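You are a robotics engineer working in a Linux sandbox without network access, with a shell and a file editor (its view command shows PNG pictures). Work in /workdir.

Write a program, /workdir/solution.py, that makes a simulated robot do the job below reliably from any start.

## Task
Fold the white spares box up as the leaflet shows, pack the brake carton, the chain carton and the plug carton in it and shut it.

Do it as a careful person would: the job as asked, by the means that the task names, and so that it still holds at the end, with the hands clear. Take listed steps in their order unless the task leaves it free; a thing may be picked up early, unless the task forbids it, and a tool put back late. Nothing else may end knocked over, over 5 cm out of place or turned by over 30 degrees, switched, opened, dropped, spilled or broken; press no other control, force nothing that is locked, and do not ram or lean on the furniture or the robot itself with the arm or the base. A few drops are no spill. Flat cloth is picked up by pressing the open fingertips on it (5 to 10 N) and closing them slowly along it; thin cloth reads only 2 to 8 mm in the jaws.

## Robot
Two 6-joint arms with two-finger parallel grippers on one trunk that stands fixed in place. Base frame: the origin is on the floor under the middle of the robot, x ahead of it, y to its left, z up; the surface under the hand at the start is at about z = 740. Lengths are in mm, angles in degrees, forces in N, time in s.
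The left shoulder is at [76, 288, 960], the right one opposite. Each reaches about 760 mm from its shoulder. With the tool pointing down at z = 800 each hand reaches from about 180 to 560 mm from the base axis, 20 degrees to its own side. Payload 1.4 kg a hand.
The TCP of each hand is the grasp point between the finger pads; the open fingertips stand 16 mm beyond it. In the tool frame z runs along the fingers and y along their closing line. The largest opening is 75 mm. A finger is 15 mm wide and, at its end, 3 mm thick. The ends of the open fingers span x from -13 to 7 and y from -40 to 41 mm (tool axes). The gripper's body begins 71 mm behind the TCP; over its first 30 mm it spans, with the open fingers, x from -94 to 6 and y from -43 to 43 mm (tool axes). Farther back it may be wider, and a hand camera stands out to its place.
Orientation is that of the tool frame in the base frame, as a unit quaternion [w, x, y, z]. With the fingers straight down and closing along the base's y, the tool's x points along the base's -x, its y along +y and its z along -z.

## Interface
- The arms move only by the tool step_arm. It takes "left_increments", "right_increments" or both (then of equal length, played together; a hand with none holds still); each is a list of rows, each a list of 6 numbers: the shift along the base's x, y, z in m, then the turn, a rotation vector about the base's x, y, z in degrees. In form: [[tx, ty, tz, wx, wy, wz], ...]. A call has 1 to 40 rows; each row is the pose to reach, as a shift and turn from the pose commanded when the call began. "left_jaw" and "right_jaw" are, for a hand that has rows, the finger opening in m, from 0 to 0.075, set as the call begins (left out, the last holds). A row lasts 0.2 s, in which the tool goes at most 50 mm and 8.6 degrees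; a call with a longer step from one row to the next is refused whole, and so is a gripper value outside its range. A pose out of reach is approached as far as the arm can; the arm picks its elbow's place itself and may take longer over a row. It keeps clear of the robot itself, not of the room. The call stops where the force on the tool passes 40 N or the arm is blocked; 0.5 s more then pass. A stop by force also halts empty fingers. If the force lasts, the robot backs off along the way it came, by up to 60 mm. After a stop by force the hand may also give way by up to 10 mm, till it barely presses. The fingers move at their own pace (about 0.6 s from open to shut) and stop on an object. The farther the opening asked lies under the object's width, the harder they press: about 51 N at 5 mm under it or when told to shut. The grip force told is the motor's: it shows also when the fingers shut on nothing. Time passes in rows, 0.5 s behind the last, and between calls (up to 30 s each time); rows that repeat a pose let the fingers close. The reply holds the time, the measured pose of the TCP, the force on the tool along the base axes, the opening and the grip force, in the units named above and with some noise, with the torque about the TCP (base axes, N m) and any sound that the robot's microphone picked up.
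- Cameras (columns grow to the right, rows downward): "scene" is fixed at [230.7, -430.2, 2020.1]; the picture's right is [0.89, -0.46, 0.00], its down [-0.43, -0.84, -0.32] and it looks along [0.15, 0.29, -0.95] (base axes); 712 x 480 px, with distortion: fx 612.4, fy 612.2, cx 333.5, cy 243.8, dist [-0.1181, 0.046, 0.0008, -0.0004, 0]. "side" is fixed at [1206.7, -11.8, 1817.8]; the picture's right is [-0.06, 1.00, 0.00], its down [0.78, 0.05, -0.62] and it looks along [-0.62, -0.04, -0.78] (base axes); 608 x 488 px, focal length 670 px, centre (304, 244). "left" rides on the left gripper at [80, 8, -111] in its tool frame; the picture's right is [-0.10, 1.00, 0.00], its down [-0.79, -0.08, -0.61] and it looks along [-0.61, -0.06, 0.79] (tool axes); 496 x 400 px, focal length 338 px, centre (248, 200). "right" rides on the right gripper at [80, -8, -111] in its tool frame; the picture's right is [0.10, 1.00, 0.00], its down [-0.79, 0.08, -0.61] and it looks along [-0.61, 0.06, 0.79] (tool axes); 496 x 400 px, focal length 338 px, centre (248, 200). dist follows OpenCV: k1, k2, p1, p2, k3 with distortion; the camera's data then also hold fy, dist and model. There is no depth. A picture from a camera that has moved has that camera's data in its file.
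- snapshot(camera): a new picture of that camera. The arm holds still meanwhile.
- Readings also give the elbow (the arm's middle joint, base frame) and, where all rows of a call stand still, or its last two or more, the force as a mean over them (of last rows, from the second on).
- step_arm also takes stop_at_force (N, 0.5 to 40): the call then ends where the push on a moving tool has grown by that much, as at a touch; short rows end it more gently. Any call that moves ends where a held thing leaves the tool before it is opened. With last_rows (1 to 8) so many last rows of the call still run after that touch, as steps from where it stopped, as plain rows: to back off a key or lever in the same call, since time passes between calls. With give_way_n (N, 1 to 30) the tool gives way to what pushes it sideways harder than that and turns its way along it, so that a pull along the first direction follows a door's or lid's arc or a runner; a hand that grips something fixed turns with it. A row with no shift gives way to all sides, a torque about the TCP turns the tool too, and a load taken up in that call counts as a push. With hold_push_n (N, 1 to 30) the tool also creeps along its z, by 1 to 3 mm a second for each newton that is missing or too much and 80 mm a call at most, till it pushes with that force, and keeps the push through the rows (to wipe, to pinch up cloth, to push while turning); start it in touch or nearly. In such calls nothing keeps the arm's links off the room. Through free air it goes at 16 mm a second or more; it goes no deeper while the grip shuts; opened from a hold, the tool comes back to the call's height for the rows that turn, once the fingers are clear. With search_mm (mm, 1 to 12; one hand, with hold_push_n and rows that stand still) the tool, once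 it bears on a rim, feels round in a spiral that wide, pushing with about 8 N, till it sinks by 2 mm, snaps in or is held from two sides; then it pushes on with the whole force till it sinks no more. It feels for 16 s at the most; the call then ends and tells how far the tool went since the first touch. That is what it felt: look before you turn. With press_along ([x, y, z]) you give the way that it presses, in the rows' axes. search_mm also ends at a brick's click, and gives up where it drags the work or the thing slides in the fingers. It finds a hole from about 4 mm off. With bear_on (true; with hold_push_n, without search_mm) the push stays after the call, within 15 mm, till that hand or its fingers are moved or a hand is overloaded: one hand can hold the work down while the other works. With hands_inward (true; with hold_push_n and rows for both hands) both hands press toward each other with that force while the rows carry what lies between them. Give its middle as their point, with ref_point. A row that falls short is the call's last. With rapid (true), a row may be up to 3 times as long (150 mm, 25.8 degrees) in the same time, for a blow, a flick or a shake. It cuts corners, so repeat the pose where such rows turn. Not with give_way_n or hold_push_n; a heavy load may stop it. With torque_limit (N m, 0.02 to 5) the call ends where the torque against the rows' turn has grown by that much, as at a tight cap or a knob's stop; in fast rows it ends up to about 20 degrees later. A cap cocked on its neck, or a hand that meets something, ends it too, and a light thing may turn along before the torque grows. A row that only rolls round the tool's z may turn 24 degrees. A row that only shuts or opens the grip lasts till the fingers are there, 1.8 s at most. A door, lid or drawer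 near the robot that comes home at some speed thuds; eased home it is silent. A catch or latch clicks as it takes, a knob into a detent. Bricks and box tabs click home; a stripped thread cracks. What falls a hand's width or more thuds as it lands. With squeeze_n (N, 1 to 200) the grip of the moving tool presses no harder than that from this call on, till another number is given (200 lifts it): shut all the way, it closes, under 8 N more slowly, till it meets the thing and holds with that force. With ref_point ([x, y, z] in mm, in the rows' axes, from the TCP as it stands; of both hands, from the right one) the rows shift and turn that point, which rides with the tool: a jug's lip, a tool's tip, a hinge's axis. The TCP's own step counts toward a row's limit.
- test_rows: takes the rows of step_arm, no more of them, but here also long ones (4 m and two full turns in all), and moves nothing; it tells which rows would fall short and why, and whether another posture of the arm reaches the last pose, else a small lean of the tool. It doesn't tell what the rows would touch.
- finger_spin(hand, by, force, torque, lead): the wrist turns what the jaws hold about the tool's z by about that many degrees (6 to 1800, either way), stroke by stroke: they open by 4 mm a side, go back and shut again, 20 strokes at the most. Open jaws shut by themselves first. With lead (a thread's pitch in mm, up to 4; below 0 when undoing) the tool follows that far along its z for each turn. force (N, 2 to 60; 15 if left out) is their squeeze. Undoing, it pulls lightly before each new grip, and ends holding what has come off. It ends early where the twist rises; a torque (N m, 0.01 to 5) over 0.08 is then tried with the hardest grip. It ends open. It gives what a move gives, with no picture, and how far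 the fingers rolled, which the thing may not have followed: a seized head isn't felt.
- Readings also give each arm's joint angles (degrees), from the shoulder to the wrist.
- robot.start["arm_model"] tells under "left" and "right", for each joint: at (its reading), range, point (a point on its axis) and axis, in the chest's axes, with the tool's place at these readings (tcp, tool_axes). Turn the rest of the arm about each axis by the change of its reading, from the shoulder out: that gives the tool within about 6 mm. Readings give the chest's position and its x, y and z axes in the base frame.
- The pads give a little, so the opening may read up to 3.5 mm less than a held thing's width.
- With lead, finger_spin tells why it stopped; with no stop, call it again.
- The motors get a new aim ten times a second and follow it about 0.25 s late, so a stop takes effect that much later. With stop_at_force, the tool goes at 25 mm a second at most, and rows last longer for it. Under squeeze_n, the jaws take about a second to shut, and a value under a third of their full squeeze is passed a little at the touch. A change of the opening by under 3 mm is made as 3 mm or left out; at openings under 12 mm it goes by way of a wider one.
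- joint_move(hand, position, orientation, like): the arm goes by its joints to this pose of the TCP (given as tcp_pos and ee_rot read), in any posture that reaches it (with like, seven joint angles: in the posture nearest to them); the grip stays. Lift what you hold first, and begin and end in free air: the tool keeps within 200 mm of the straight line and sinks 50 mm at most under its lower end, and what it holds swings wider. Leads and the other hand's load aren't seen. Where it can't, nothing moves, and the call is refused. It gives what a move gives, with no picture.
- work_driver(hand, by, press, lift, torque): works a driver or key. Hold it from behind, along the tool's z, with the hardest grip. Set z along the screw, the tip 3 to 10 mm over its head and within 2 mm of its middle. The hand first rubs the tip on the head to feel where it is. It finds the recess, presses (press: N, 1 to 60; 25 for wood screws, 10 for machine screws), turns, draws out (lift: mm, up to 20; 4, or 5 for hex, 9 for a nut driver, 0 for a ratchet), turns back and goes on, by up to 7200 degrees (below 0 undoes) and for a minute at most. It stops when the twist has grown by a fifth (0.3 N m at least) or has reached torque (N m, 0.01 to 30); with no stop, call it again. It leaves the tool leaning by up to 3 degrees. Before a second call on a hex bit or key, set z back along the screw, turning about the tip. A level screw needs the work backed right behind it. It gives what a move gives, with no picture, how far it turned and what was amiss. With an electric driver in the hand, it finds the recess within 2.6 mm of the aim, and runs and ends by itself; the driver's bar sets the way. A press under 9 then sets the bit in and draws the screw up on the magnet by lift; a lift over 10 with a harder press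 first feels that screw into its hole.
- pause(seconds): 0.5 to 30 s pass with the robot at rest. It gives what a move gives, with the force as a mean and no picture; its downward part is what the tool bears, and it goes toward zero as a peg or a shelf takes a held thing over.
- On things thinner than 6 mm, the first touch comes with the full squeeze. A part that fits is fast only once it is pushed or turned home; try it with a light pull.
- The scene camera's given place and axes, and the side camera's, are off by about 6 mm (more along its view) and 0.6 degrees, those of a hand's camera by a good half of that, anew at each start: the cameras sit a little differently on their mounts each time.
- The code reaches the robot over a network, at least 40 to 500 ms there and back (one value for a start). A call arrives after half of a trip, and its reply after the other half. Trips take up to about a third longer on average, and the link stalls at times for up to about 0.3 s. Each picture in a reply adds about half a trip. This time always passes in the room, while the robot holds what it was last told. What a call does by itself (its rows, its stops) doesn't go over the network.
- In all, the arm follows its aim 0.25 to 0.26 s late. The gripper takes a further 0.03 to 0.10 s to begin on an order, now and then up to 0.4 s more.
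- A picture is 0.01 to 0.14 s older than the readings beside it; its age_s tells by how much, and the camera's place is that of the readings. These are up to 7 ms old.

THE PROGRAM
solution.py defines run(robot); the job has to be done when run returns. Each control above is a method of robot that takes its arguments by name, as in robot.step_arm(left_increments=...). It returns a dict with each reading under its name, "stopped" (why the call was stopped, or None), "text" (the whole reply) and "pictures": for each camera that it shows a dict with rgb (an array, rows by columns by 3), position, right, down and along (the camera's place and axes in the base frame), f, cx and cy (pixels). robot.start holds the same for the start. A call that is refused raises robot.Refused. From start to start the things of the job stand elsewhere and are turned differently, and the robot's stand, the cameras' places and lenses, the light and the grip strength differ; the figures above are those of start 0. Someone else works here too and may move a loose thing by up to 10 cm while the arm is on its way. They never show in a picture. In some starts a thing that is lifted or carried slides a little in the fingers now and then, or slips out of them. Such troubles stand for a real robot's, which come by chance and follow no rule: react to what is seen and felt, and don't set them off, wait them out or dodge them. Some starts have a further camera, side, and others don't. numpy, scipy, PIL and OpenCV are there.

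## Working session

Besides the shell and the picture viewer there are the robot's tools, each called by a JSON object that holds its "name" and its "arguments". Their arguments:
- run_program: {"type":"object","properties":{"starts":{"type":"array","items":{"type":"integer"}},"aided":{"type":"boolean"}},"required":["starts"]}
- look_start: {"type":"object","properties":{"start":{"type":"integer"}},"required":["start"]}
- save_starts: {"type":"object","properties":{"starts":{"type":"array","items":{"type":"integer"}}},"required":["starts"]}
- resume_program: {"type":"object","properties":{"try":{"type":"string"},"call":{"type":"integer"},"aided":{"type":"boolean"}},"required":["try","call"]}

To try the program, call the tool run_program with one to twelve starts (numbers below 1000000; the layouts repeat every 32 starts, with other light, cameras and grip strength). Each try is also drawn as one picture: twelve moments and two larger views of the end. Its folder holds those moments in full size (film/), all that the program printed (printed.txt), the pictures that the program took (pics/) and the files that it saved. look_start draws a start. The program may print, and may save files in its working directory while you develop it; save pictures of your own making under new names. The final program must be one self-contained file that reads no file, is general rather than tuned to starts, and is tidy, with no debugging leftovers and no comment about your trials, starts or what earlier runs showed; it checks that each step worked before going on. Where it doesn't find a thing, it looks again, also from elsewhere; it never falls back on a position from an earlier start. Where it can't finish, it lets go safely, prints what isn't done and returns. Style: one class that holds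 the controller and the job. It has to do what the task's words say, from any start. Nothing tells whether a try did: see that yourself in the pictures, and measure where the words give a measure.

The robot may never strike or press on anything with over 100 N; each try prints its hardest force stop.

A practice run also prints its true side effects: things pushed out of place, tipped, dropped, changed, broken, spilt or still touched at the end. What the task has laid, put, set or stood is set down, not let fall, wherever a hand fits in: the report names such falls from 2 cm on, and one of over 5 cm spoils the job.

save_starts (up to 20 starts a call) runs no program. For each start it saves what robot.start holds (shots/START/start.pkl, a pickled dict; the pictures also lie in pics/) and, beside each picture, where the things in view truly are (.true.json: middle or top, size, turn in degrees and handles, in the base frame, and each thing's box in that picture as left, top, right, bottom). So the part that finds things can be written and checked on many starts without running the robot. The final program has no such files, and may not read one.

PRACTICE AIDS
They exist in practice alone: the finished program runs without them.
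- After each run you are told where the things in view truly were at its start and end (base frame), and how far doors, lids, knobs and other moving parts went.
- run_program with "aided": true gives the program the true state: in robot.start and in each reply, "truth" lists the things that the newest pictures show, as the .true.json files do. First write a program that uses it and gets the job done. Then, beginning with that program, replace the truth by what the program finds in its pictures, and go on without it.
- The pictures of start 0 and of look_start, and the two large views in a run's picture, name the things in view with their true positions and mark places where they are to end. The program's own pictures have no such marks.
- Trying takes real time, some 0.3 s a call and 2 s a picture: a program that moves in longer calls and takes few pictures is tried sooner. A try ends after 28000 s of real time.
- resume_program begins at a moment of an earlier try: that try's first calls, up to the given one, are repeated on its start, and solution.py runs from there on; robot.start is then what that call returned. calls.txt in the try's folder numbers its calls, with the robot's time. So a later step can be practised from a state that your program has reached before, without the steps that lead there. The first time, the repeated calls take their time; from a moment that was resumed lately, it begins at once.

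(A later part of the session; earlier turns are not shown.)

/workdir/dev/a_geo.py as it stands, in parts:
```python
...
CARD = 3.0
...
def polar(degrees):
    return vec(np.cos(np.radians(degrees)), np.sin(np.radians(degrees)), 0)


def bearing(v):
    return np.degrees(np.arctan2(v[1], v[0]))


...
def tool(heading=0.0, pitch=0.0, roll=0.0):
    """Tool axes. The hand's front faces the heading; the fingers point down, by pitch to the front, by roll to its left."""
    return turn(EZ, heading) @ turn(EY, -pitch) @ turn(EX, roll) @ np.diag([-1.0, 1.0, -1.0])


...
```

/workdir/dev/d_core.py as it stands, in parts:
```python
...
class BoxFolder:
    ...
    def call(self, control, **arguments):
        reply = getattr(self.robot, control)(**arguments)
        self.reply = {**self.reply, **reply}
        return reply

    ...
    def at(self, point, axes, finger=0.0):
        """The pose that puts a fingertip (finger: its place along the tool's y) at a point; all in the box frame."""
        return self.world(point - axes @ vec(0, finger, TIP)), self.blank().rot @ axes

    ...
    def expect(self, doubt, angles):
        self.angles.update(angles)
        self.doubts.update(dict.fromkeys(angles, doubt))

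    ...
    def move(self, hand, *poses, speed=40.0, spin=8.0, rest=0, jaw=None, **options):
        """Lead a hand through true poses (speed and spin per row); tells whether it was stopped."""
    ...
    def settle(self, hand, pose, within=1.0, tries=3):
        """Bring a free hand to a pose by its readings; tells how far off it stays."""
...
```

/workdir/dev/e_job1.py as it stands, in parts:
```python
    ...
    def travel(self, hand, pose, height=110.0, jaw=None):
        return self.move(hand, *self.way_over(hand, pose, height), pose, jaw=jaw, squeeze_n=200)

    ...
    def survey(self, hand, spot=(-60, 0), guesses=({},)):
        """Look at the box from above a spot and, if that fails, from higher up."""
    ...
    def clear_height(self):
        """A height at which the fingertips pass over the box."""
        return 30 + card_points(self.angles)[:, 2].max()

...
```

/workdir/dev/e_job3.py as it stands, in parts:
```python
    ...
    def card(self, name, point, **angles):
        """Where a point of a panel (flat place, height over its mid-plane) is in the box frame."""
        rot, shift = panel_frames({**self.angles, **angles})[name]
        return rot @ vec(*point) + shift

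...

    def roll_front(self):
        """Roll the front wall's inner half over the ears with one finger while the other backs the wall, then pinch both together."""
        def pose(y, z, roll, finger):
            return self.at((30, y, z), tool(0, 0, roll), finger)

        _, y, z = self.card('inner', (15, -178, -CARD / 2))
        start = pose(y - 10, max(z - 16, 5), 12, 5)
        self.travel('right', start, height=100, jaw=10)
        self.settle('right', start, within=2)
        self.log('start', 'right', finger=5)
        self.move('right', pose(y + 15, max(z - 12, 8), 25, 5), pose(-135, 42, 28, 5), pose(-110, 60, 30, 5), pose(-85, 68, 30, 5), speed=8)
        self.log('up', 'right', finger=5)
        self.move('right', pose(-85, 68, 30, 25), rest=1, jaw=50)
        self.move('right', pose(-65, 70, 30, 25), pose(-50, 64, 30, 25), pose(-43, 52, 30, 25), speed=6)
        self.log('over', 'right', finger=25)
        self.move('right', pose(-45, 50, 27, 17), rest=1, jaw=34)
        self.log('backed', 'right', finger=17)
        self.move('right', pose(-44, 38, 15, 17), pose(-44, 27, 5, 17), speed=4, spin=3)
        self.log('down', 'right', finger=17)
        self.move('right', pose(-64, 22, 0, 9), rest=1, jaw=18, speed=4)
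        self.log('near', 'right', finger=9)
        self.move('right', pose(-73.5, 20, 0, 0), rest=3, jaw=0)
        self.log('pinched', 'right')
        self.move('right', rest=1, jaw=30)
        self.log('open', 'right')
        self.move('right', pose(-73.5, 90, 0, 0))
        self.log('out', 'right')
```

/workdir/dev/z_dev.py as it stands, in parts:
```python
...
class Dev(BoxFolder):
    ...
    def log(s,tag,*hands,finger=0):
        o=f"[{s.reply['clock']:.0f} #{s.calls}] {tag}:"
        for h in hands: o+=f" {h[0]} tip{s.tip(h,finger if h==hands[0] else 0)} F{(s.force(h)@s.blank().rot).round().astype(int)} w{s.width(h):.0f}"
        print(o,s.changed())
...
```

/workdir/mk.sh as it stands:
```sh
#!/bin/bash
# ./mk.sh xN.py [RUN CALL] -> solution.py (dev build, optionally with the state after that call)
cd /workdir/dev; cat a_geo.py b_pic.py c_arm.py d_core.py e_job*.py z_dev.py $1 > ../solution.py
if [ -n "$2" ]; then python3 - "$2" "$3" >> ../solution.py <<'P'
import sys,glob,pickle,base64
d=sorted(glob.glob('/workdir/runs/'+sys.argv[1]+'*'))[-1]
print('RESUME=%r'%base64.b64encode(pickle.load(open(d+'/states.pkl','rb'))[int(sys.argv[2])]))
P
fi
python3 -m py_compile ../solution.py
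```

```bash
cd /workdir && python3 - <<'E'
p='/workdir/dev/e_job3.py'; s=open(p).read()
a=s.index("    def roll_front(self)")
s=s[:a]+'''    def front_pose(self, y, z, roll, finger):
        """The right hand across the front wall, with a place between its fingertips at (y, z)."""
        return self.at((30, y, z), tool(0, 0, roll), finger)

    def push_front(self, jaw, finger):
        """Bring a place on the fingers under the front's edge, and lead the edge along its arc till the wall stands."""
        _, y, z = self.card('inner', (0, -178, -CARD / 2))
        reach, start = np.hypot(y + 76.5, z), bearing((-76.5 - y, z))

        def under(angle, inward):
            roll, (out, up, _) = np.interp(angle, (25, 55), (16, 30)), reach * polar(angle)
            depth = min(16, up - 6)
            return self.front_pose(-76.5 - out + inward + depth * np.tan(np.radians(roll)), up - depth, roll, finger)

        self.travel('right', under(start, -10), height=self.clear_height(), jaw=jaw)
        self.settle('right', under(start, -10), within=2)
        self.log('start', 'right', finger=finger)
        self.move('right', under(start + 2, 0), *(under(angle, 4) for angle in np.arange(start + 7, 66, 5)), speed=6)
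        self.log('arc', 'right', finger=finger)

    def stand_front(self):
        self.push_front(50, -25)
        self.move('right', self.front_pose(-85, 74, 30, -25), self.front_pose(-56, 72, 30, -25), speed=8)
        self.call('pause', seconds=4)
        self.log('stood', 'right', finger=-25)
        self.move('right', self.front_pose(-140, 85, 25, -25), self.front_pose(-150, 125, 20, -25), speed=15)
        self.expect(10, {'front': 45, 'top': 10, 'inner': 10})
        self.survey('right', (40, -170), ({}, {'front': 25, 'top': 0, 'inner': 0}))
        self.log('front')

    def roll_front(self):
        """Roll the front wall's inner half over the ears with one finger while the other backs the wall, then pinch both together."""
        pose = self.front_pose
        self.push_front(10, 12)
        self.move('right', pose(-85, 70, 30, 5), speed=8)
        self.log('up', 'right', finger=5)
        self.move('right', pose(-85, 70, 30, 25), rest=1, jaw=50)
        self.move('right', pose(-65, 70, 30, 25), pose(-50, 64, 30, 25), pose(-43, 52, 30, 25), speed=6)
        self.log('over', 'right', finger=25)
        self.move('right', pose(-45, 50, 27, 17), rest=1, jaw=34)
        self.log('backed', 'right', finger=17)
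        self.move('right', pose(-44, 38, 15, 17), pose(-44, 27, 5, 17), speed=4, spin=3)
        self.log('down', 'right', finger=17)
        self.move('right', pose(-64, 22, 0, 9), rest=1, jaw=18, speed=4)
        self.log('near', 'right', finger=9)
        self.move('right', pose(-73.5, 20, 0, 0), rest=3, jaw=0)
        self.log('pinched', 'right')
        self.move('right', rest=1, jaw=30)
        self.log('open', 'right')
        self.move('right', pose(-73.5, 90, 10, 0))
        self.log('out', 'right')

'''
open(p,'w').write(s)
E
cat > dev/x2.py <<'E'
def job(s):
    s.stand_front()
    s.roll_front()
E
./mk.sh x2.py 038 315
```

```text
(no output)
```

{"name": "resume_program", "arguments": {"try": "038_start4", "call": 315, "aided": true}}

```text
start 4: the program ran to its end; ended at 543 s after 20 calls; force stops 0; side effects: spares box is still touched; picture: runs/039_start4/film.png
truly, at the start (base frame, mm): white spares box middle [410.0, 186.0, 741.0], turned -98.0 degrees; brake carton middle [234.0, -101.0, 762.0], turned -72.0 degrees; white spares box inside top [412.0, 186.0, 743.0], turned -98.0 degrees; chain carton middle [316.0, -80.0, 761.0], turned -82.0 degrees; plug carton middle [399.0, -60.0, 763.0], turned -73.0 degrees; spares board middle [311.0, -82.0, 746.0], turned -76.0 degrees; white spares box front wall middle [310.0, 201.0, 741.0], turned to -0.0 degrees (shut 90.0, open 0.0); white spares box right front ear middle [291.0, 82.0, 741.0], turned to -0.0 degrees (shut 90.0, open 0.0); white spares box wall top middle [283.0, 205.0, 741.0], turned to -0.0 degrees (shut 90.0, open 0.0); white spares box inner wall middle [257.0, 208.0, 741.0], turned to -0.0 degrees (shut 90.0, open 0.0); white spares box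 right side middle [393.0, 67.0, 741.0], turned to 0.0 degrees (shut 90.0, open 0.0); white spares box left front ear middle [326.0, 320.0, 741.0], turned to -0.0 degrees (shut 90.0, open 0.0); white spares box left side middle [427.0, 305.0, 741.0], turned to 0.0 degrees (shut 90.0, open 0.0); white spares box back wall middle [510.0, 171.0, 741.0], turned to -0.0 degrees (shut 90.0, open 0.0); white spares box right back ear middle [492.0, 52.0, 741.0], turned to 0.0 degrees (shut 90.0, open 0.0); white spares box left back ear middle [527.0, 291.0, 741.0], turned to 0.0 degrees (shut 90.0, open 0.0)
truly, at the end (base frame, mm): white spares box middle [383.0, 193.0, 741.0], turned -38.0 degrees; brake carton middle [234.0, -101.0, 762.0], turned -72.0 degrees; white spares box inside top [384.0, 194.0, 743.0], turned -38.0 degrees; chain carton middle [316.0, -81.0, 761.0], turned -82.0 degrees; plug carton middle [399.0, -60.0, 763.0], turned -73.0 degrees; white spares box inner wall middle [335.0, 133.0, 806.0], turned to 1.6 degrees (shut 90.0, open 0.0); white spares box back wall middle [445.0, 272.0, 741.0], turned to 0.1 degrees (shut 90.0, open 0.0); white spares box wall top middle [324.0, 118.0, 787.0], turned to 70.1 degrees (shut 90.0, open 0.0); white spares box front wall middle [329.0, 125.0, 763.0], turned to 63.9 degrees (shut 90.0, open 0.0); white spares box left side middle [299.0, 260.0, 763.0], turned to 63.9 degrees (shut 90.0, open 0.0); white spares box left back ear middle [361.0, 338.0, 763.0], turned to -0.8 degrees (shut 90.0, open 0.0); white spares box right side middle [467.0, 126.0, 763.0], turned to 63.0 degrees (shut 90.0, open 0.0); white spares box right back ear middle [529.0, 205.0, 763.0], turned to -0.9 degrees (shut 90.0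, open 0.0); white spares box lid middle [504.0, 347.0, 742.0], turned to -0.1 degrees (shut 90.0, open 0.0); white spares box left lid wing middle [420.0, 418.0, 742.0], turned to 0.1 degrees (shut 90.0, open 0.0); white spares box right lid wing middle [593.0, 281.0, 742.0], turned to 0.1 degrees (shut 90.0, open 0.0)
truly, parts that move: white spares box front wall turns from 90 (shut) to 0 (open) degrees: -0 at the start, -0 to 113.5 on the way, 63.9 at the end; white spares box right front ear turns from 90 (shut) to 0 (open) degrees: -0 at the start, -0 to 170.3 on the way, 100 at the end; white spares box wall top turns from 90 (shut) to 0 (open) degrees: -0 at the start, -0.1 to 133.7 on the way, 70.1 at the end; white spares box inner wall turns from 90 (shut) to 0 (open) degrees: -0 at the start, -10.2 to 10.3 on the way, 1.6 at the end; white spares box right side turns from 90 (shut) to 0 (open) degrees: 0 at the start, 0 to 75.7 on the way, 63 at the end; white spares box left front ear turns from 90 (shut) to 0 (open) degrees: -0 at the start, -0 to 170.5 on the way, 100.2 at the end; white spares box left side turns from 90 (shut) to 0 (open) degrees: 0 at the start, 0 to 81.7 on the way, 63.9 at the end; white spares box back wall turns from 90 (shut) to 0 (open) degrees: -0 at the start, -1.2 to 0.1 on the way, 0.1 at the end
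[505 #317] start: r tip[  30.8 -173.6   28.7] F[-1 -4  2] w50 
[509 #318] arc: r tip[  31.2 -117.4   69. ] F[2 2 1] w50 fw=56 wt=5 iw=4 lfe=80 ls=78
[516 #320] stood: r tip[ 30.9 -67.2  65.9] F[ 1 -9  3] w50 fw=95 rfe=107 wt=7 rs=73 lfe=112 ls=76
   #323 look r 101/0.86 moved[-0.1  0.1  0.1] fw=44±3(52) wt=10±10(1) iw=9±7(1)
[522 #323] front: fw=52 rfe=78 wt=1 iw=1 lfe=78
[527 #325] start: r tip[  30.5 -137.8   63.8] F[ 0  1 -1] w10 
[530 #326] arc: r tip[  30.1 -105.5   77.7] F[ 1 -5  1] w10 fw=66 rfe=81 lfe=82
[531 #327] up: r tip[ 31.2 -86.5  71.3] F[ 0 -6  2] w10 fw=84 rfe=87 lfe=88 ls=75
[534 #329] over: r tip[ 29.9 -46.7  54.5] F[ 2 -9  8] w50 fw=106 rfe=150 wt=39 iw=10 rs=68 lfe=148 ls=68
[535 #330] backed: r tip[ 30.2 -45.8  54.7] F[ 2 -8  7] w34 fw=107 rfe=149 iw=9 rs=66 ls=66
[538 #331] down: r tip[ 30.1 -40.3  38.2] F[ 1 -8 10] w34 fw=112 rfe=162 wt=78 iw=8 rs=60 lfe=162 ls=60
[539 #332] near: r tip[ 29.7 -45.6  36. ] F[ 1  3 12] w20 fw=114 rfe=164 wt=85 iw=7 rs=56 lfe=164 ls=56
[540 #333] pinched: r tip[ 30.  -62.9  36.7] F[ 1  2 18] w6 fw=107 rfe=170 wt=134 iw=-10 rs=58 lfe=170 ls=59
[542 #334] open: r tip[ 29.4 -63.   30.5] F[1 0 7] w30 wt=113 iw=3 rs=62 ls=63
[542 #335] out: r tip[ 29.3 -76.5  91.9] F[0 9 0] w30 fw=64 rfe=100 wt=70 iw=2 rs=63 lfe=100 ls=64
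```

```bash
cd /workdir; ls; wc -l dev/*.py; cat mk.sh; cat dev/a_geo.py
```

```text
__pycache__
blank_med.npy
dev
kin.py
lay.py
lib0.py
looks.py
mk.sh
mont.py
off.py
ortho.py
pics
pr.sh
runs
shots
solution.py
start0
t1.py
t2.py
t3.py
t4.py
tr.py
vw.py
  171 dev/a_geo.py
  190 dev/b_pic.py
   81 dev/base.py
   66 dev/c_arm.py
  199 dev/d_core.py
   29 dev/e1.py
   18 dev/e2.py
   24 dev/e3.py
   14 dev/e4.py
   15 dev/e5.py
  254 dev/e_job1.py
   68 dev/e_job2.py
   82 dev/e_job3.py
  354 dev/geo.py
   46 dev/solver.py
    1 dev/x0.py
    7 dev/x1.py
    3 dev/x2.py
   18 dev/x3.py
   61 dev/z_dev.py
 1701 total
#!/bin/bash
# ./mk.sh xN.py [RUN CALL] -> solution.py (dev build, optionally with the state after that call)
cd /workdir/dev; cat a_geo.py b_pic.py c_arm.py d_core.py e_job*.py z_dev.py $1 > ../solution.py
if [ -n "$2" ]; then python3 - "$2" "$3" >> ../solution.py <<'P'
import sys,glob,pickle,base64
d=sorted(glob.glob('/workdir/runs/'+sys.argv[1]+'*'))[-1]
print('RESUME=%r'%base64.b64encode(pickle.load(open(d+'/states.pkl','rb'))[int(sys.argv[2])]))
P
fi
python3 -m py_compile ../solution.py
from types import SimpleNamespace

import cv2
import numpy as np
from scipy import ndimage
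from scipy.spatial import cKDTree
from scipy.spatial.transform import Rotation

TABLE = 740.0
CARD = 3.0
EX, EY, EZ = np.eye(3)


# ---------------------------------------------------------------- geometry

def vec(*values):
    return np.array(values, float)


def unit(v):
    return v / np.linalg.norm(v, axis=-1, keepdims=True)


def turn(axis, degrees):
    x, y, z = unit(np.asarray(axis, float))
    cross, angle = np.array([[0, -z, y], [z, 0, -x], [-y, x, 0]]), np.radians(degrees)
    return np.eye(3) + np.sin(angle) * cross + (1 - np.cos(angle)) * cross @ cross


def rotvec(matrix):
    return Rotation.from_matrix(matrix).as_rotvec(degrees=True)


def matrix(degrees):
    return Rotation.from_rotvec(np.array(degrees, float), degrees=True).as_matrix()


def from_quaternion(q):
    return Rotation.from_quat([*q[1:], q[0]]).as_matrix()


def polar(degrees):
    return vec(np.cos(np.radians(degrees)), np.sin(np.radians(degrees)), 0)


def bearing(v):
    return np.degrees(np.arctan2(v[1], v[0]))


def wrap(degrees):
    return (degrees + 180) % 360 - 180


def tool(heading=0.0, pitch=0.0, roll=0.0):
    """Tool axes. The hand's front faces the heading; the fingers point down, by pitch to the front, by roll to its left."""
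    return turn(EZ, heading) @ turn(EY, -pitch) @ turn(EX, roll) @ np.diag([-1.0, 1.0, -1.0])


# ---------------------------------------------------------------- the blank
# Box frame: origin under the middle of the floor, x to the right, y to the lid, z up.

def mirrored(points):
    return [(-x, y) for x, y in points]


def symmetric(points):
    return points + mirrored(points)[::-1]


def blank_panels():
    """name: (parent, a point of the crease, direction from the crease into the panel, convex outline)."""
    panels = {
        'floor': (None, (0, 0), (0, 1), symmetric([(96.5, -76.5), (96.5, 76.5)])),
        'front': ('floor', (0, -76.5), (0, -1), symmetric([(96.5, -124.5), (96.5, -76.5)])),
        'top': ('front', (0, -124.5), (0, -1), symmetric([(93.5, -130.8), (93.5, -124.5)])),
        'inner': ('top', (0, -130.8), (0, -1), symmetric([(91, -178), (93.5, -130.8)])),
        'back': ('floor', (0, 76.5), (0, 1), symmetric([(96.5, 76.5), (96.5, 124.8)])),
        'lid': ('back', (0, 124.8), (0, 1), symmetric([(92.7, 124.8), (92.7, 268)])),
        'flap': ('lid', (0, 268), (0, 1), symmetric([(86, 268), (76, 308)])),
    }
    for side, sign in (('left', -1), ('right', 1)):
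        flip = mirrored if sign < 0 else list
        panels[side + ' side'] = ('floor', (sign * 96.5, 0), (sign, 0),
                                  flip([(96.5, -73.5), (144.5, -73.5), (144.5, 73.5), (96.5, 73.5)]))
        panels[side + ' front ear'] = (side + ' side', (0, -73.5), (0, -1),
                                       flip([(100, -73.5), (100, -133.5), (133, -133.5), (143, -113), (143, -73.5)]))
        panels[side + ' back ear'] = (side + ' side', (0, 73.5), (0, 1),
                                      flip([(100, 73.5), (143, 73.5), (143, 109), (133, 128.5), (100, 128.5)]))
        panels[side + ' wing'] = ('lid', (sign * 92.7, 0), (sign, 0),
                                  flip([(92.7, 130.5), (100, 132.5), (109, 139), (116, 147), (125, 161), (132.5, 176),
                                        (132.5, 245), (92.7, 261)]))
    return panels


PANELS = blank_panels()
CREASES = [name for name in PANELS if name != 'floor']


def anticlockwise(points):
    points = np.array(points, float)
    return points if cv2.contourArea(points.astype(np.float32), True) > 0 else points[::-1]


OUTLINES = {name: anticlockwise(panel[3]) for name, panel in PANELS.items()}


def within(outline, xy, margin=0.0):
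    """Which of the flat points lie within a convex anticlockwise outline."""
    along = unit(np.roll(outline, -1, 0) - outline)
    outward = np.stack([along[:, 1], -along[:, 0]], 1)
    return (xy @ outward.T - (outline * outward).sum(1) < margin).all(-1)


def rim_samples(step=5.0):
    """Points on the rims of all panels: panel, flat place, outward direction, whether the rim is a cut, whether a slot's."""
    rims = [(name, outline, 1) for name, outline in OUTLINES.items()]
    for sign in (-1, 1):
        slot = [(sign * 35, -72.7), (sign * 71.5, -72.7), (sign * 71.5, -68.3), (sign * 35, -68.3)]
        rims.append(('floor', anticlockwise(slot), -1))
    rows = []
    for name, outline, facing in rims:
        for a, b in zip(outline, np.roll(outline, -1, 0)):
            count = max(1, round(np.linalg.norm(b - a) / step))
            along = unit(b - a)
            outward = facing * vec(along[1], -along[0])
            for share in (np.arange(count) + 0.5) / count:
                point = a + share * (b - a)
                cut = facing < 0 or not any(within(o, point + outward) for o in OUTLINES.values())
                if name == 'inner' and outward[1] < -0.9 and 36 < abs(point[0]) < 70:
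                    point = point + CARD * outward
                rows.append((list(PANELS).index(name), *point, *outward, cut, facing < 0))
    rows = np.array(rows, float)
    flat = np.zeros((len(rows), 1))
    return rows[:, 0].astype(int), np.hstack([rows[:, 1:3], flat]), np.hstack([rows[:, 3:5], flat]), rows[:, 5] > 0, rows[:, 6] > 0


RIM_PANEL, RIM_POINT, RIM_OUT, RIM_CUT, RIM_SLOT = rim_samples()


def panel_frames(angles):
    """For each panel the rotation and shift that take its flat mid-plane into the box frame."""
    frames = {}
    for name, (parent, point, inward, _) in PANELS.items():
        if parent is None:
            frames[name] = np.eye(3), vec(0, 0, CARD / 2)
            continue
        rot, shift = frames[parent]
        fold, point = turn(np.cross(vec(*inward, 0), EZ), angles[name]), vec(*point, 0)
        frames[name] = rot @ fold, shift + rot @ (point - fold @ point)
    return frames


def card_points(angles):
    """Points all over the card (box frame)."""
    grid = np.mgrid[-140:141:20, -170:301:20, 0:1].reshape(3, -1).T
    return np.vstack([np.vstack([RIM_POINT[RIM_PANEL == i][::2], grid[within(OUTLINES[name], grid[:, :2])]]) @ rot.T + shift
                      for i, (name, (rot, shift)) in enumerate(panel_frames(angles).items())])


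def card_depth(frames, eye, rays):
    """Per panel, at how many ray lengths from the eye each ray meets it (infinite where it does not)."""
    depths = []
    for name, (rot, shift) in frames.items():
        origin, along = (eye - shift) @ rot, rays @ rot
        origin[2] -= np.sign(origin[2]) * CARD / 2
        reach = -origin[2] / np.where(np.abs(along[:, 2]) < 1e-9, 1e-9, along[:, 2])
        hit = within(OUTLINES[name], origin[:2] + reach[:, None] * along[:, :2], 0.3) & (reach > 0)
        depths.append(np.where(hit, reach, np.inf))
    return np.array(depths)
```

```bash
cd /workdir; cat dev/c_arm.py dev/d_core.py
```

```text
# ---------------------------------------------------------------- the arms

JOINTS = [0, 1, 3, 4, 5, 6]
STIFFNESS = vec(300, 300, 300, 20, 20, 20) * 1000
TIP = 16.0
# What sets a hand off its readings: six joint offsets (degrees), the give of five joints (degrees per N m), a shift (mm).
ERROR_SPREAD = vec(0.5, 0.5, 0.5, 4, 4, 4, 0.3, 0.3, 1, 1, 1, 8, 8, 8)


def arm_of(start, hand):
    model = start['arm_model'][hand]
    chest, axes = vec(*start['chest position']), np.array(start['chest axes'], float)
    return SimpleNamespace(home=vec(*model['at'])[JOINTS], limits=np.array(model['range'], float)[JOINTS],
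                           points=chest + np.array(model['point'])[JOINTS] @ axes, axes=unit(np.array(model['axis'])[JOINTS] @ axes),
                           tcp=chest + vec(*model['tcp']) @ axes,
                           rot=Rotation.from_matrix((np.array(model['tool_axes']) @ axes).T).as_matrix())


def forward(arm, joints):
    """The tool's place and axes, and the points and axes of the joints."""
    rot, shift, points, axes = np.eye(3), np.zeros(3), [], []
    for point, axis, angle in zip(arm.points, arm.axes, joints - arm.home):
        points.append(rot @ point + shift)
        axes.append(rot @ axis)
        rot = rot @ turn(axis, angle)
        shift = points[-1] - rot @ point
    return rot @ arm.tcp + shift, rot @ arm.rot, np.array(points), np.array(axes)


def inverse(arm, pose, margin=0.0):
    """Joint angles for a pose, and by how many millimetres they miss it."""
    heading = bearing(pose[0] - arm.points[0])
    joints = vec(-heading, 50, 70, 40, 90, np.clip(wrap(bearing(-pose[1][:, 0]) - heading), -110, 110))
    for _ in range(40):
        place, rot, points, axes = forward(arm, joints)
        miss = np.r_[pose[0] - place, 3.5 * rotvec(pose[1] @ rot.T)]
        if np.linalg.norm(miss) < 0.1:
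            break
        slopes = np.r_[np.radians(np.cross(axes, place - points)).T, 3.5 * axes.T]
        step = slopes.T @ np.linalg.solve(slopes @ slopes.T + 0.008 * np.eye(6), miss)
        joints = np.clip(joints + step * min(1, 20 / np.abs(step).max()), arm.limits[:, 0] + margin, arm.limits[:, 1] - margin)
    return joints, np.linalg.norm(miss)


def give(arm, joints, force):
    """How far the soft joints let the fingertips yield to a force."""
    place, rot, points, axes = forward(arm, joints)
    levers = np.cross(axes, place + TIP * rot[:, 2] - points)
    return levers.T @ (levers @ force / STIFFNESS)


def hand_error(arm, joints, errors):
    """The shift and the rotation that take the read pose of a hand to its true pose."""
    def bent(angles):
        place, rot, points, axes = forward(arm, angles)
        masses = [(0.6, points[1:3].mean(0), 1), (0.8, points[2:4].mean(0), 2), (0.45, points[3], 2), (0.4, points[4], 3),
                  (0.4, points[5], 4), (0.7, (points[5] + place) / 2, 5)]
        load = vec(*(sum(mass * (centre - points[i]) for mass, centre, link in masses if link >= i) @ np.cross(axes[i], EZ)
                     for i in range(1, 6))) * 0.00981
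        true_place, true_rot, _, _ = forward(arm, angles + errors[:6] + np.r_[0, errors[6:11] * load])
        return true_place - place, true_rot @ rot.T

    shift, rot = bent(joints)
    return shift - bent(arm.home)[0] + errors[11:], rot


# ---------------------------------------------------------------- the job

HANDS = ('left', 'right')
ERRORS = {'left': slice(0, 14), 'right': slice(14, 28)}
PLACE = slice(28, 31)
PARKED = {'left': (vec(280, 480, 1000), tool(40)), 'right': (vec(280, -450, 1000), tool(-30))}
SIDES = ('left side', 'right side')
WALL = 48.0
BOARD = vec(160, 280)
NEAR, FAR = 235.0, 672.0
OPEN = 75.0
DOWN = [0, 0, -1]


class Unfinished(Exception):
    pass


class BoxFolder:
    def __init__(self, robot):
        self.robot, self.reply = robot, robot.start
        self.arms = {hand: arm_of(robot.start, hand) for hand in HANDS}
        self.state = np.zeros(31)
        self.covariance = np.diag(np.r_[ERROR_SPREAD, ERROR_SPREAD, 15, 15, 3] ** 2)
        self.angles = dict.fromkeys(CREASES, 0.0)
        self.doubts = dict.fromkeys(CREASES, 0.0)
        self.mounts = {hand: [] for hand in HANDS}
        self.aims = {hand: self.pose(hand) for hand in HANDS}

    # ------------------------------------------------------------ readings

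    def call(self, control, **arguments):
        reply = getattr(self.robot, control)(**arguments)
        self.reply = {**self.reply, **reply}
        return reply

    def read_pose(self, hand):
        return vec(*self.reply[hand + '_tcp_pos']), from_quaternion(self.reply[hand + '_ee_rot'])

    def joints(self, hand):
        return vec(*self.reply[hand + '_joint angles'])[JOINTS]

    def pose(self, hand, state=None):
        """Where the hand truly is, as far as its errors are known."""
        place, rot = self.read_pose(hand)
        shift, tilt = hand_error(self.arms[hand], self.joints(hand), (self.state if state is None else state)[ERRORS[hand]])
        return place + shift, tilt @ rot

    def as_read(self, hand, pose):
        """What the hand reads when it truly is at a pose."""
        arm, errors = self.arms[hand], self.state[ERRORS[hand]]
        shift, tilt = hand_error(arm, inverse(arm, pose)[0] - errors[:6], errors)
        return pose[0] - shift, tilt.T @ pose[1]

    def reaches(self, hand, pose, margin=3.0):
        return inverse(self.arms[hand], self.as_read(hand, pose), margin)[1] < 1

    def width(self, hand):
        return self.reply[hand + '_width']

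    def force(self, hand):
        return vec(*self.reply[hand + '_contact_force'])

    # ------------------------------------------------------------ the box

    def blank(self, state=None):
        x, y, yaw = (self.state if state is None else state)[PLACE]
        return SimpleNamespace(rot=turn(EZ, yaw), origin=vec(x, y, TABLE), angles=dict(self.angles))

    def world(self, point):
        blank = self.blank()
        return blank.origin + blank.rot @ vec(*point)

    def at(self, point, axes, finger=0.0):
        """The pose that puts a fingertip (finger: its place along the tool's y) at a point; all in the box frame."""
        return self.world(point - axes @ vec(0, finger, TIP)), self.blank().rot @ axes

    def tip(self, hand, finger=0.0):
        """Where a fingertip is, in the box frame."""
        blank, (place, rot) = self.blank(), self.pose(hand)
        return (place + rot @ vec(0, finger, TIP) - blank.origin) @ blank.rot

    def disturbed(self, shift=4.0, angle=2.0):
        self.covariance[PLACE, PLACE] += np.diag(vec(shift, shift, angle) ** 2)

    def expect(self, doubt, angles):
        self.angles.update(angles)
        self.doubts.update(dict.fromkeys(angles, doubt))

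    # ------------------------------------------------------------ moving

    def move(self, hand, *poses, speed=40.0, spin=8.0, rest=0, jaw=None, **options):
        """Lead a hand through true poses (speed and spin per row); tells whether it was stopped."""
        keys = [self.as_read(hand, pose) for pose in (self.aims[hand], *poses)]
        rows = []
        for (place, rot), (next_place, next_rot) in zip(keys, keys[1:]):
            swing = rotvec(next_rot @ rot.T)
            count = int(np.ceil(max(np.linalg.norm(next_place - place) / speed, np.linalg.norm(swing) / spin, 0.01)))
            rows += [(place + share * (next_place - place), matrix(share * swing) @ rot) for share in np.arange(1, count + 1) / count]
        rows += [keys[-1]] * rest
        if jaw is not None:
            options[hand + '_jaw'] = float(np.clip(jaw, 0, OPEN)) / 1000
        place, rot = keys[0]
        for first in range(0, len(rows), 40):
            part = rows[first:first + 40]
            options[hand + '_increments'] = [[*map(float, (p - place) / 1000), *map(float, rotvec(r @ rot.T))] for p, r in part]
            reply = self.call('step_arm', **options)
            if reply['stopped'] or 'out of reach' in reply['text']:
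                self.aims[hand] = self.pose(hand)
                return True
            place, rot = part[-1]
        if 'hold_push_n' in options:
            self.aims[hand] = self.pose(hand)
        elif poses:
            self.aims[hand] = poses[-1]
        return False

    def allowed(self, hand, poses):
        """Whether the robot would lead a hand through these poses."""
        (place, rot), *keys = (self.as_read(hand, pose) for pose in (self.aims[hand], *poses))
        rows = [[*map(float, (p - place) / 1000), *map(float, rotvec(r @ rot.T))] for p, r in keys]
        return 'short' not in self.call('test_rows', **{hand + '_increments': rows})['text']

    def settle(self, hand, pose, within=1.0, tries=3):
        """Bring a free hand to a pose by its readings; tells how far off it stays."""
        for attempt in range(tries + 1):
            now = self.pose(hand)
            miss = max(np.linalg.norm(pose[0] - now[0]), np.linalg.norm(rotvec(pose[1] @ now[1].T)))
            if miss < within or attempt == tries:
                break
            self.aims[hand] = now
            self.move(hand, pose)
        self.aims[hand] = pose
        return miss

    # ------------------------------------------------------------ looking

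    def hand_view(self, hand):
        """A new picture of a hand's camera, put where the camera truly is."""
        view = view_of(self.call('snapshot', camera=hand)['pictures'][hand])
        read_place, read_rot = self.read_pose(hand)
        width = self.width(hand)
        if width > 40 and len(self.mounts[hand]) < 9:
            offset = mount_offset(view, read_place, read_rot, width)
            self.mounts[hand] += [] if offset is None else [offset]
        place, rot = self.pose(hand)
        mount = np.median(self.mounts[hand], 0) if self.mounts[hand] else np.zeros(3)
        view.eye = place + rot @ ((view.eye - read_place) @ read_rot + mount)
        view.axes = rot @ read_rot.T @ view.axes
        for owner in HANDS:
            place, rot = self.pose(owner)
            bodies = [finger_body(self.width(owner), sign) for sign in (-1, 1)] + [PALM] + ([] if owner == hand else [WRIST])
            for body in bodies:
                points = place + body @ rot.T
                if owner == hand or ((points - view.eye) @ view.axes[:, 2]).min() > 20:
                    hide(view, points, 6)
        return view

    def look(self, hand, guesses=({},)):
        """Fit the box in a hand's picture, and learn from it the box's place, its creases and the hand's errors."""
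        view = self.hand_view(hand)
        place, rot = self.pose(hand)
        self.covariance[ERRORS[hand], ERRORS[hand]] += np.diag(np.r_[np.zeros(3), np.full(3, 0.1), np.zeros(5), np.full(3, 0.3)] ** 2)
        used = np.r_[ERRORS[hand], PLACE]

        def misfit(state, seen):
            blank, (hand_place, hand_rot) = self.blank(state), self.pose(hand, state)
            in_box = blank.origin + blank.rot @ seen.rot.T @ (place - seen.origin)
            return np.r_[rotvec(hand_rot @ rot.T @ seen.rot @ blank.rot.T), hand_place - in_box]

        def slopes(state, seen):
            result, now = np.zeros((6, len(state))), misfit(state, seen)
            for i in used:
                result[:, i] = (misfit(state + 0.01 * np.eye(len(state))[i], seen) - now) / 0.01
            return result

        slope = slopes(self.state, self.blank())
        spread = 1.5 * np.sqrt(np.diag(slope @ self.covariance @ slope.T)) + vec(1, 1, 1, 2, 2, 2)
        loose = {name: doubt for name, doubt in self.doubts.items() if doubt > 0}
        fit = fit_blank(view, self.blank(), place, spread, loose, guesses)
        self.report(hand, view, fit)
        if fit is None or fit.found < 25 or fit.share < 0.6:
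            return None
        noise = fit.covariance[:6, :6] + np.diag(vec(0.15, 0.15, 0.15, 0.4, 0.4, 0.4) ** 2)
        state = self.state
        for _ in range(2):
            gain = self.covariance @ slope.T @ np.linalg.inv(slope @ self.covariance @ slope.T + noise)
            state = self.state - gain @ (misfit(state, fit.blank) + slope @ (self.state - state))
            last, slope = slope, slopes(state, fit.blank)
        aims = {owner: self.as_read(owner, self.aims[owner]) for owner in HANDS}
        self.state, self.covariance = state, self.covariance - gain @ last @ self.covariance
        for owner, (aim_place, aim_rot) in aims.items():
            shift, tilt = hand_error(self.arms[owner], self.joints(owner), state[ERRORS[owner]])
            self.aims[owner] = aim_place + shift, tilt @ aim_rot
        for name, variance in zip(loose, np.diag(fit.covariance)[6:]):
            if fit.support[name] >= 4:
                self.angles[name], self.doubts[name] = fit.blank.angles[name], max(np.sqrt(variance), 3.0)
        return fit
```

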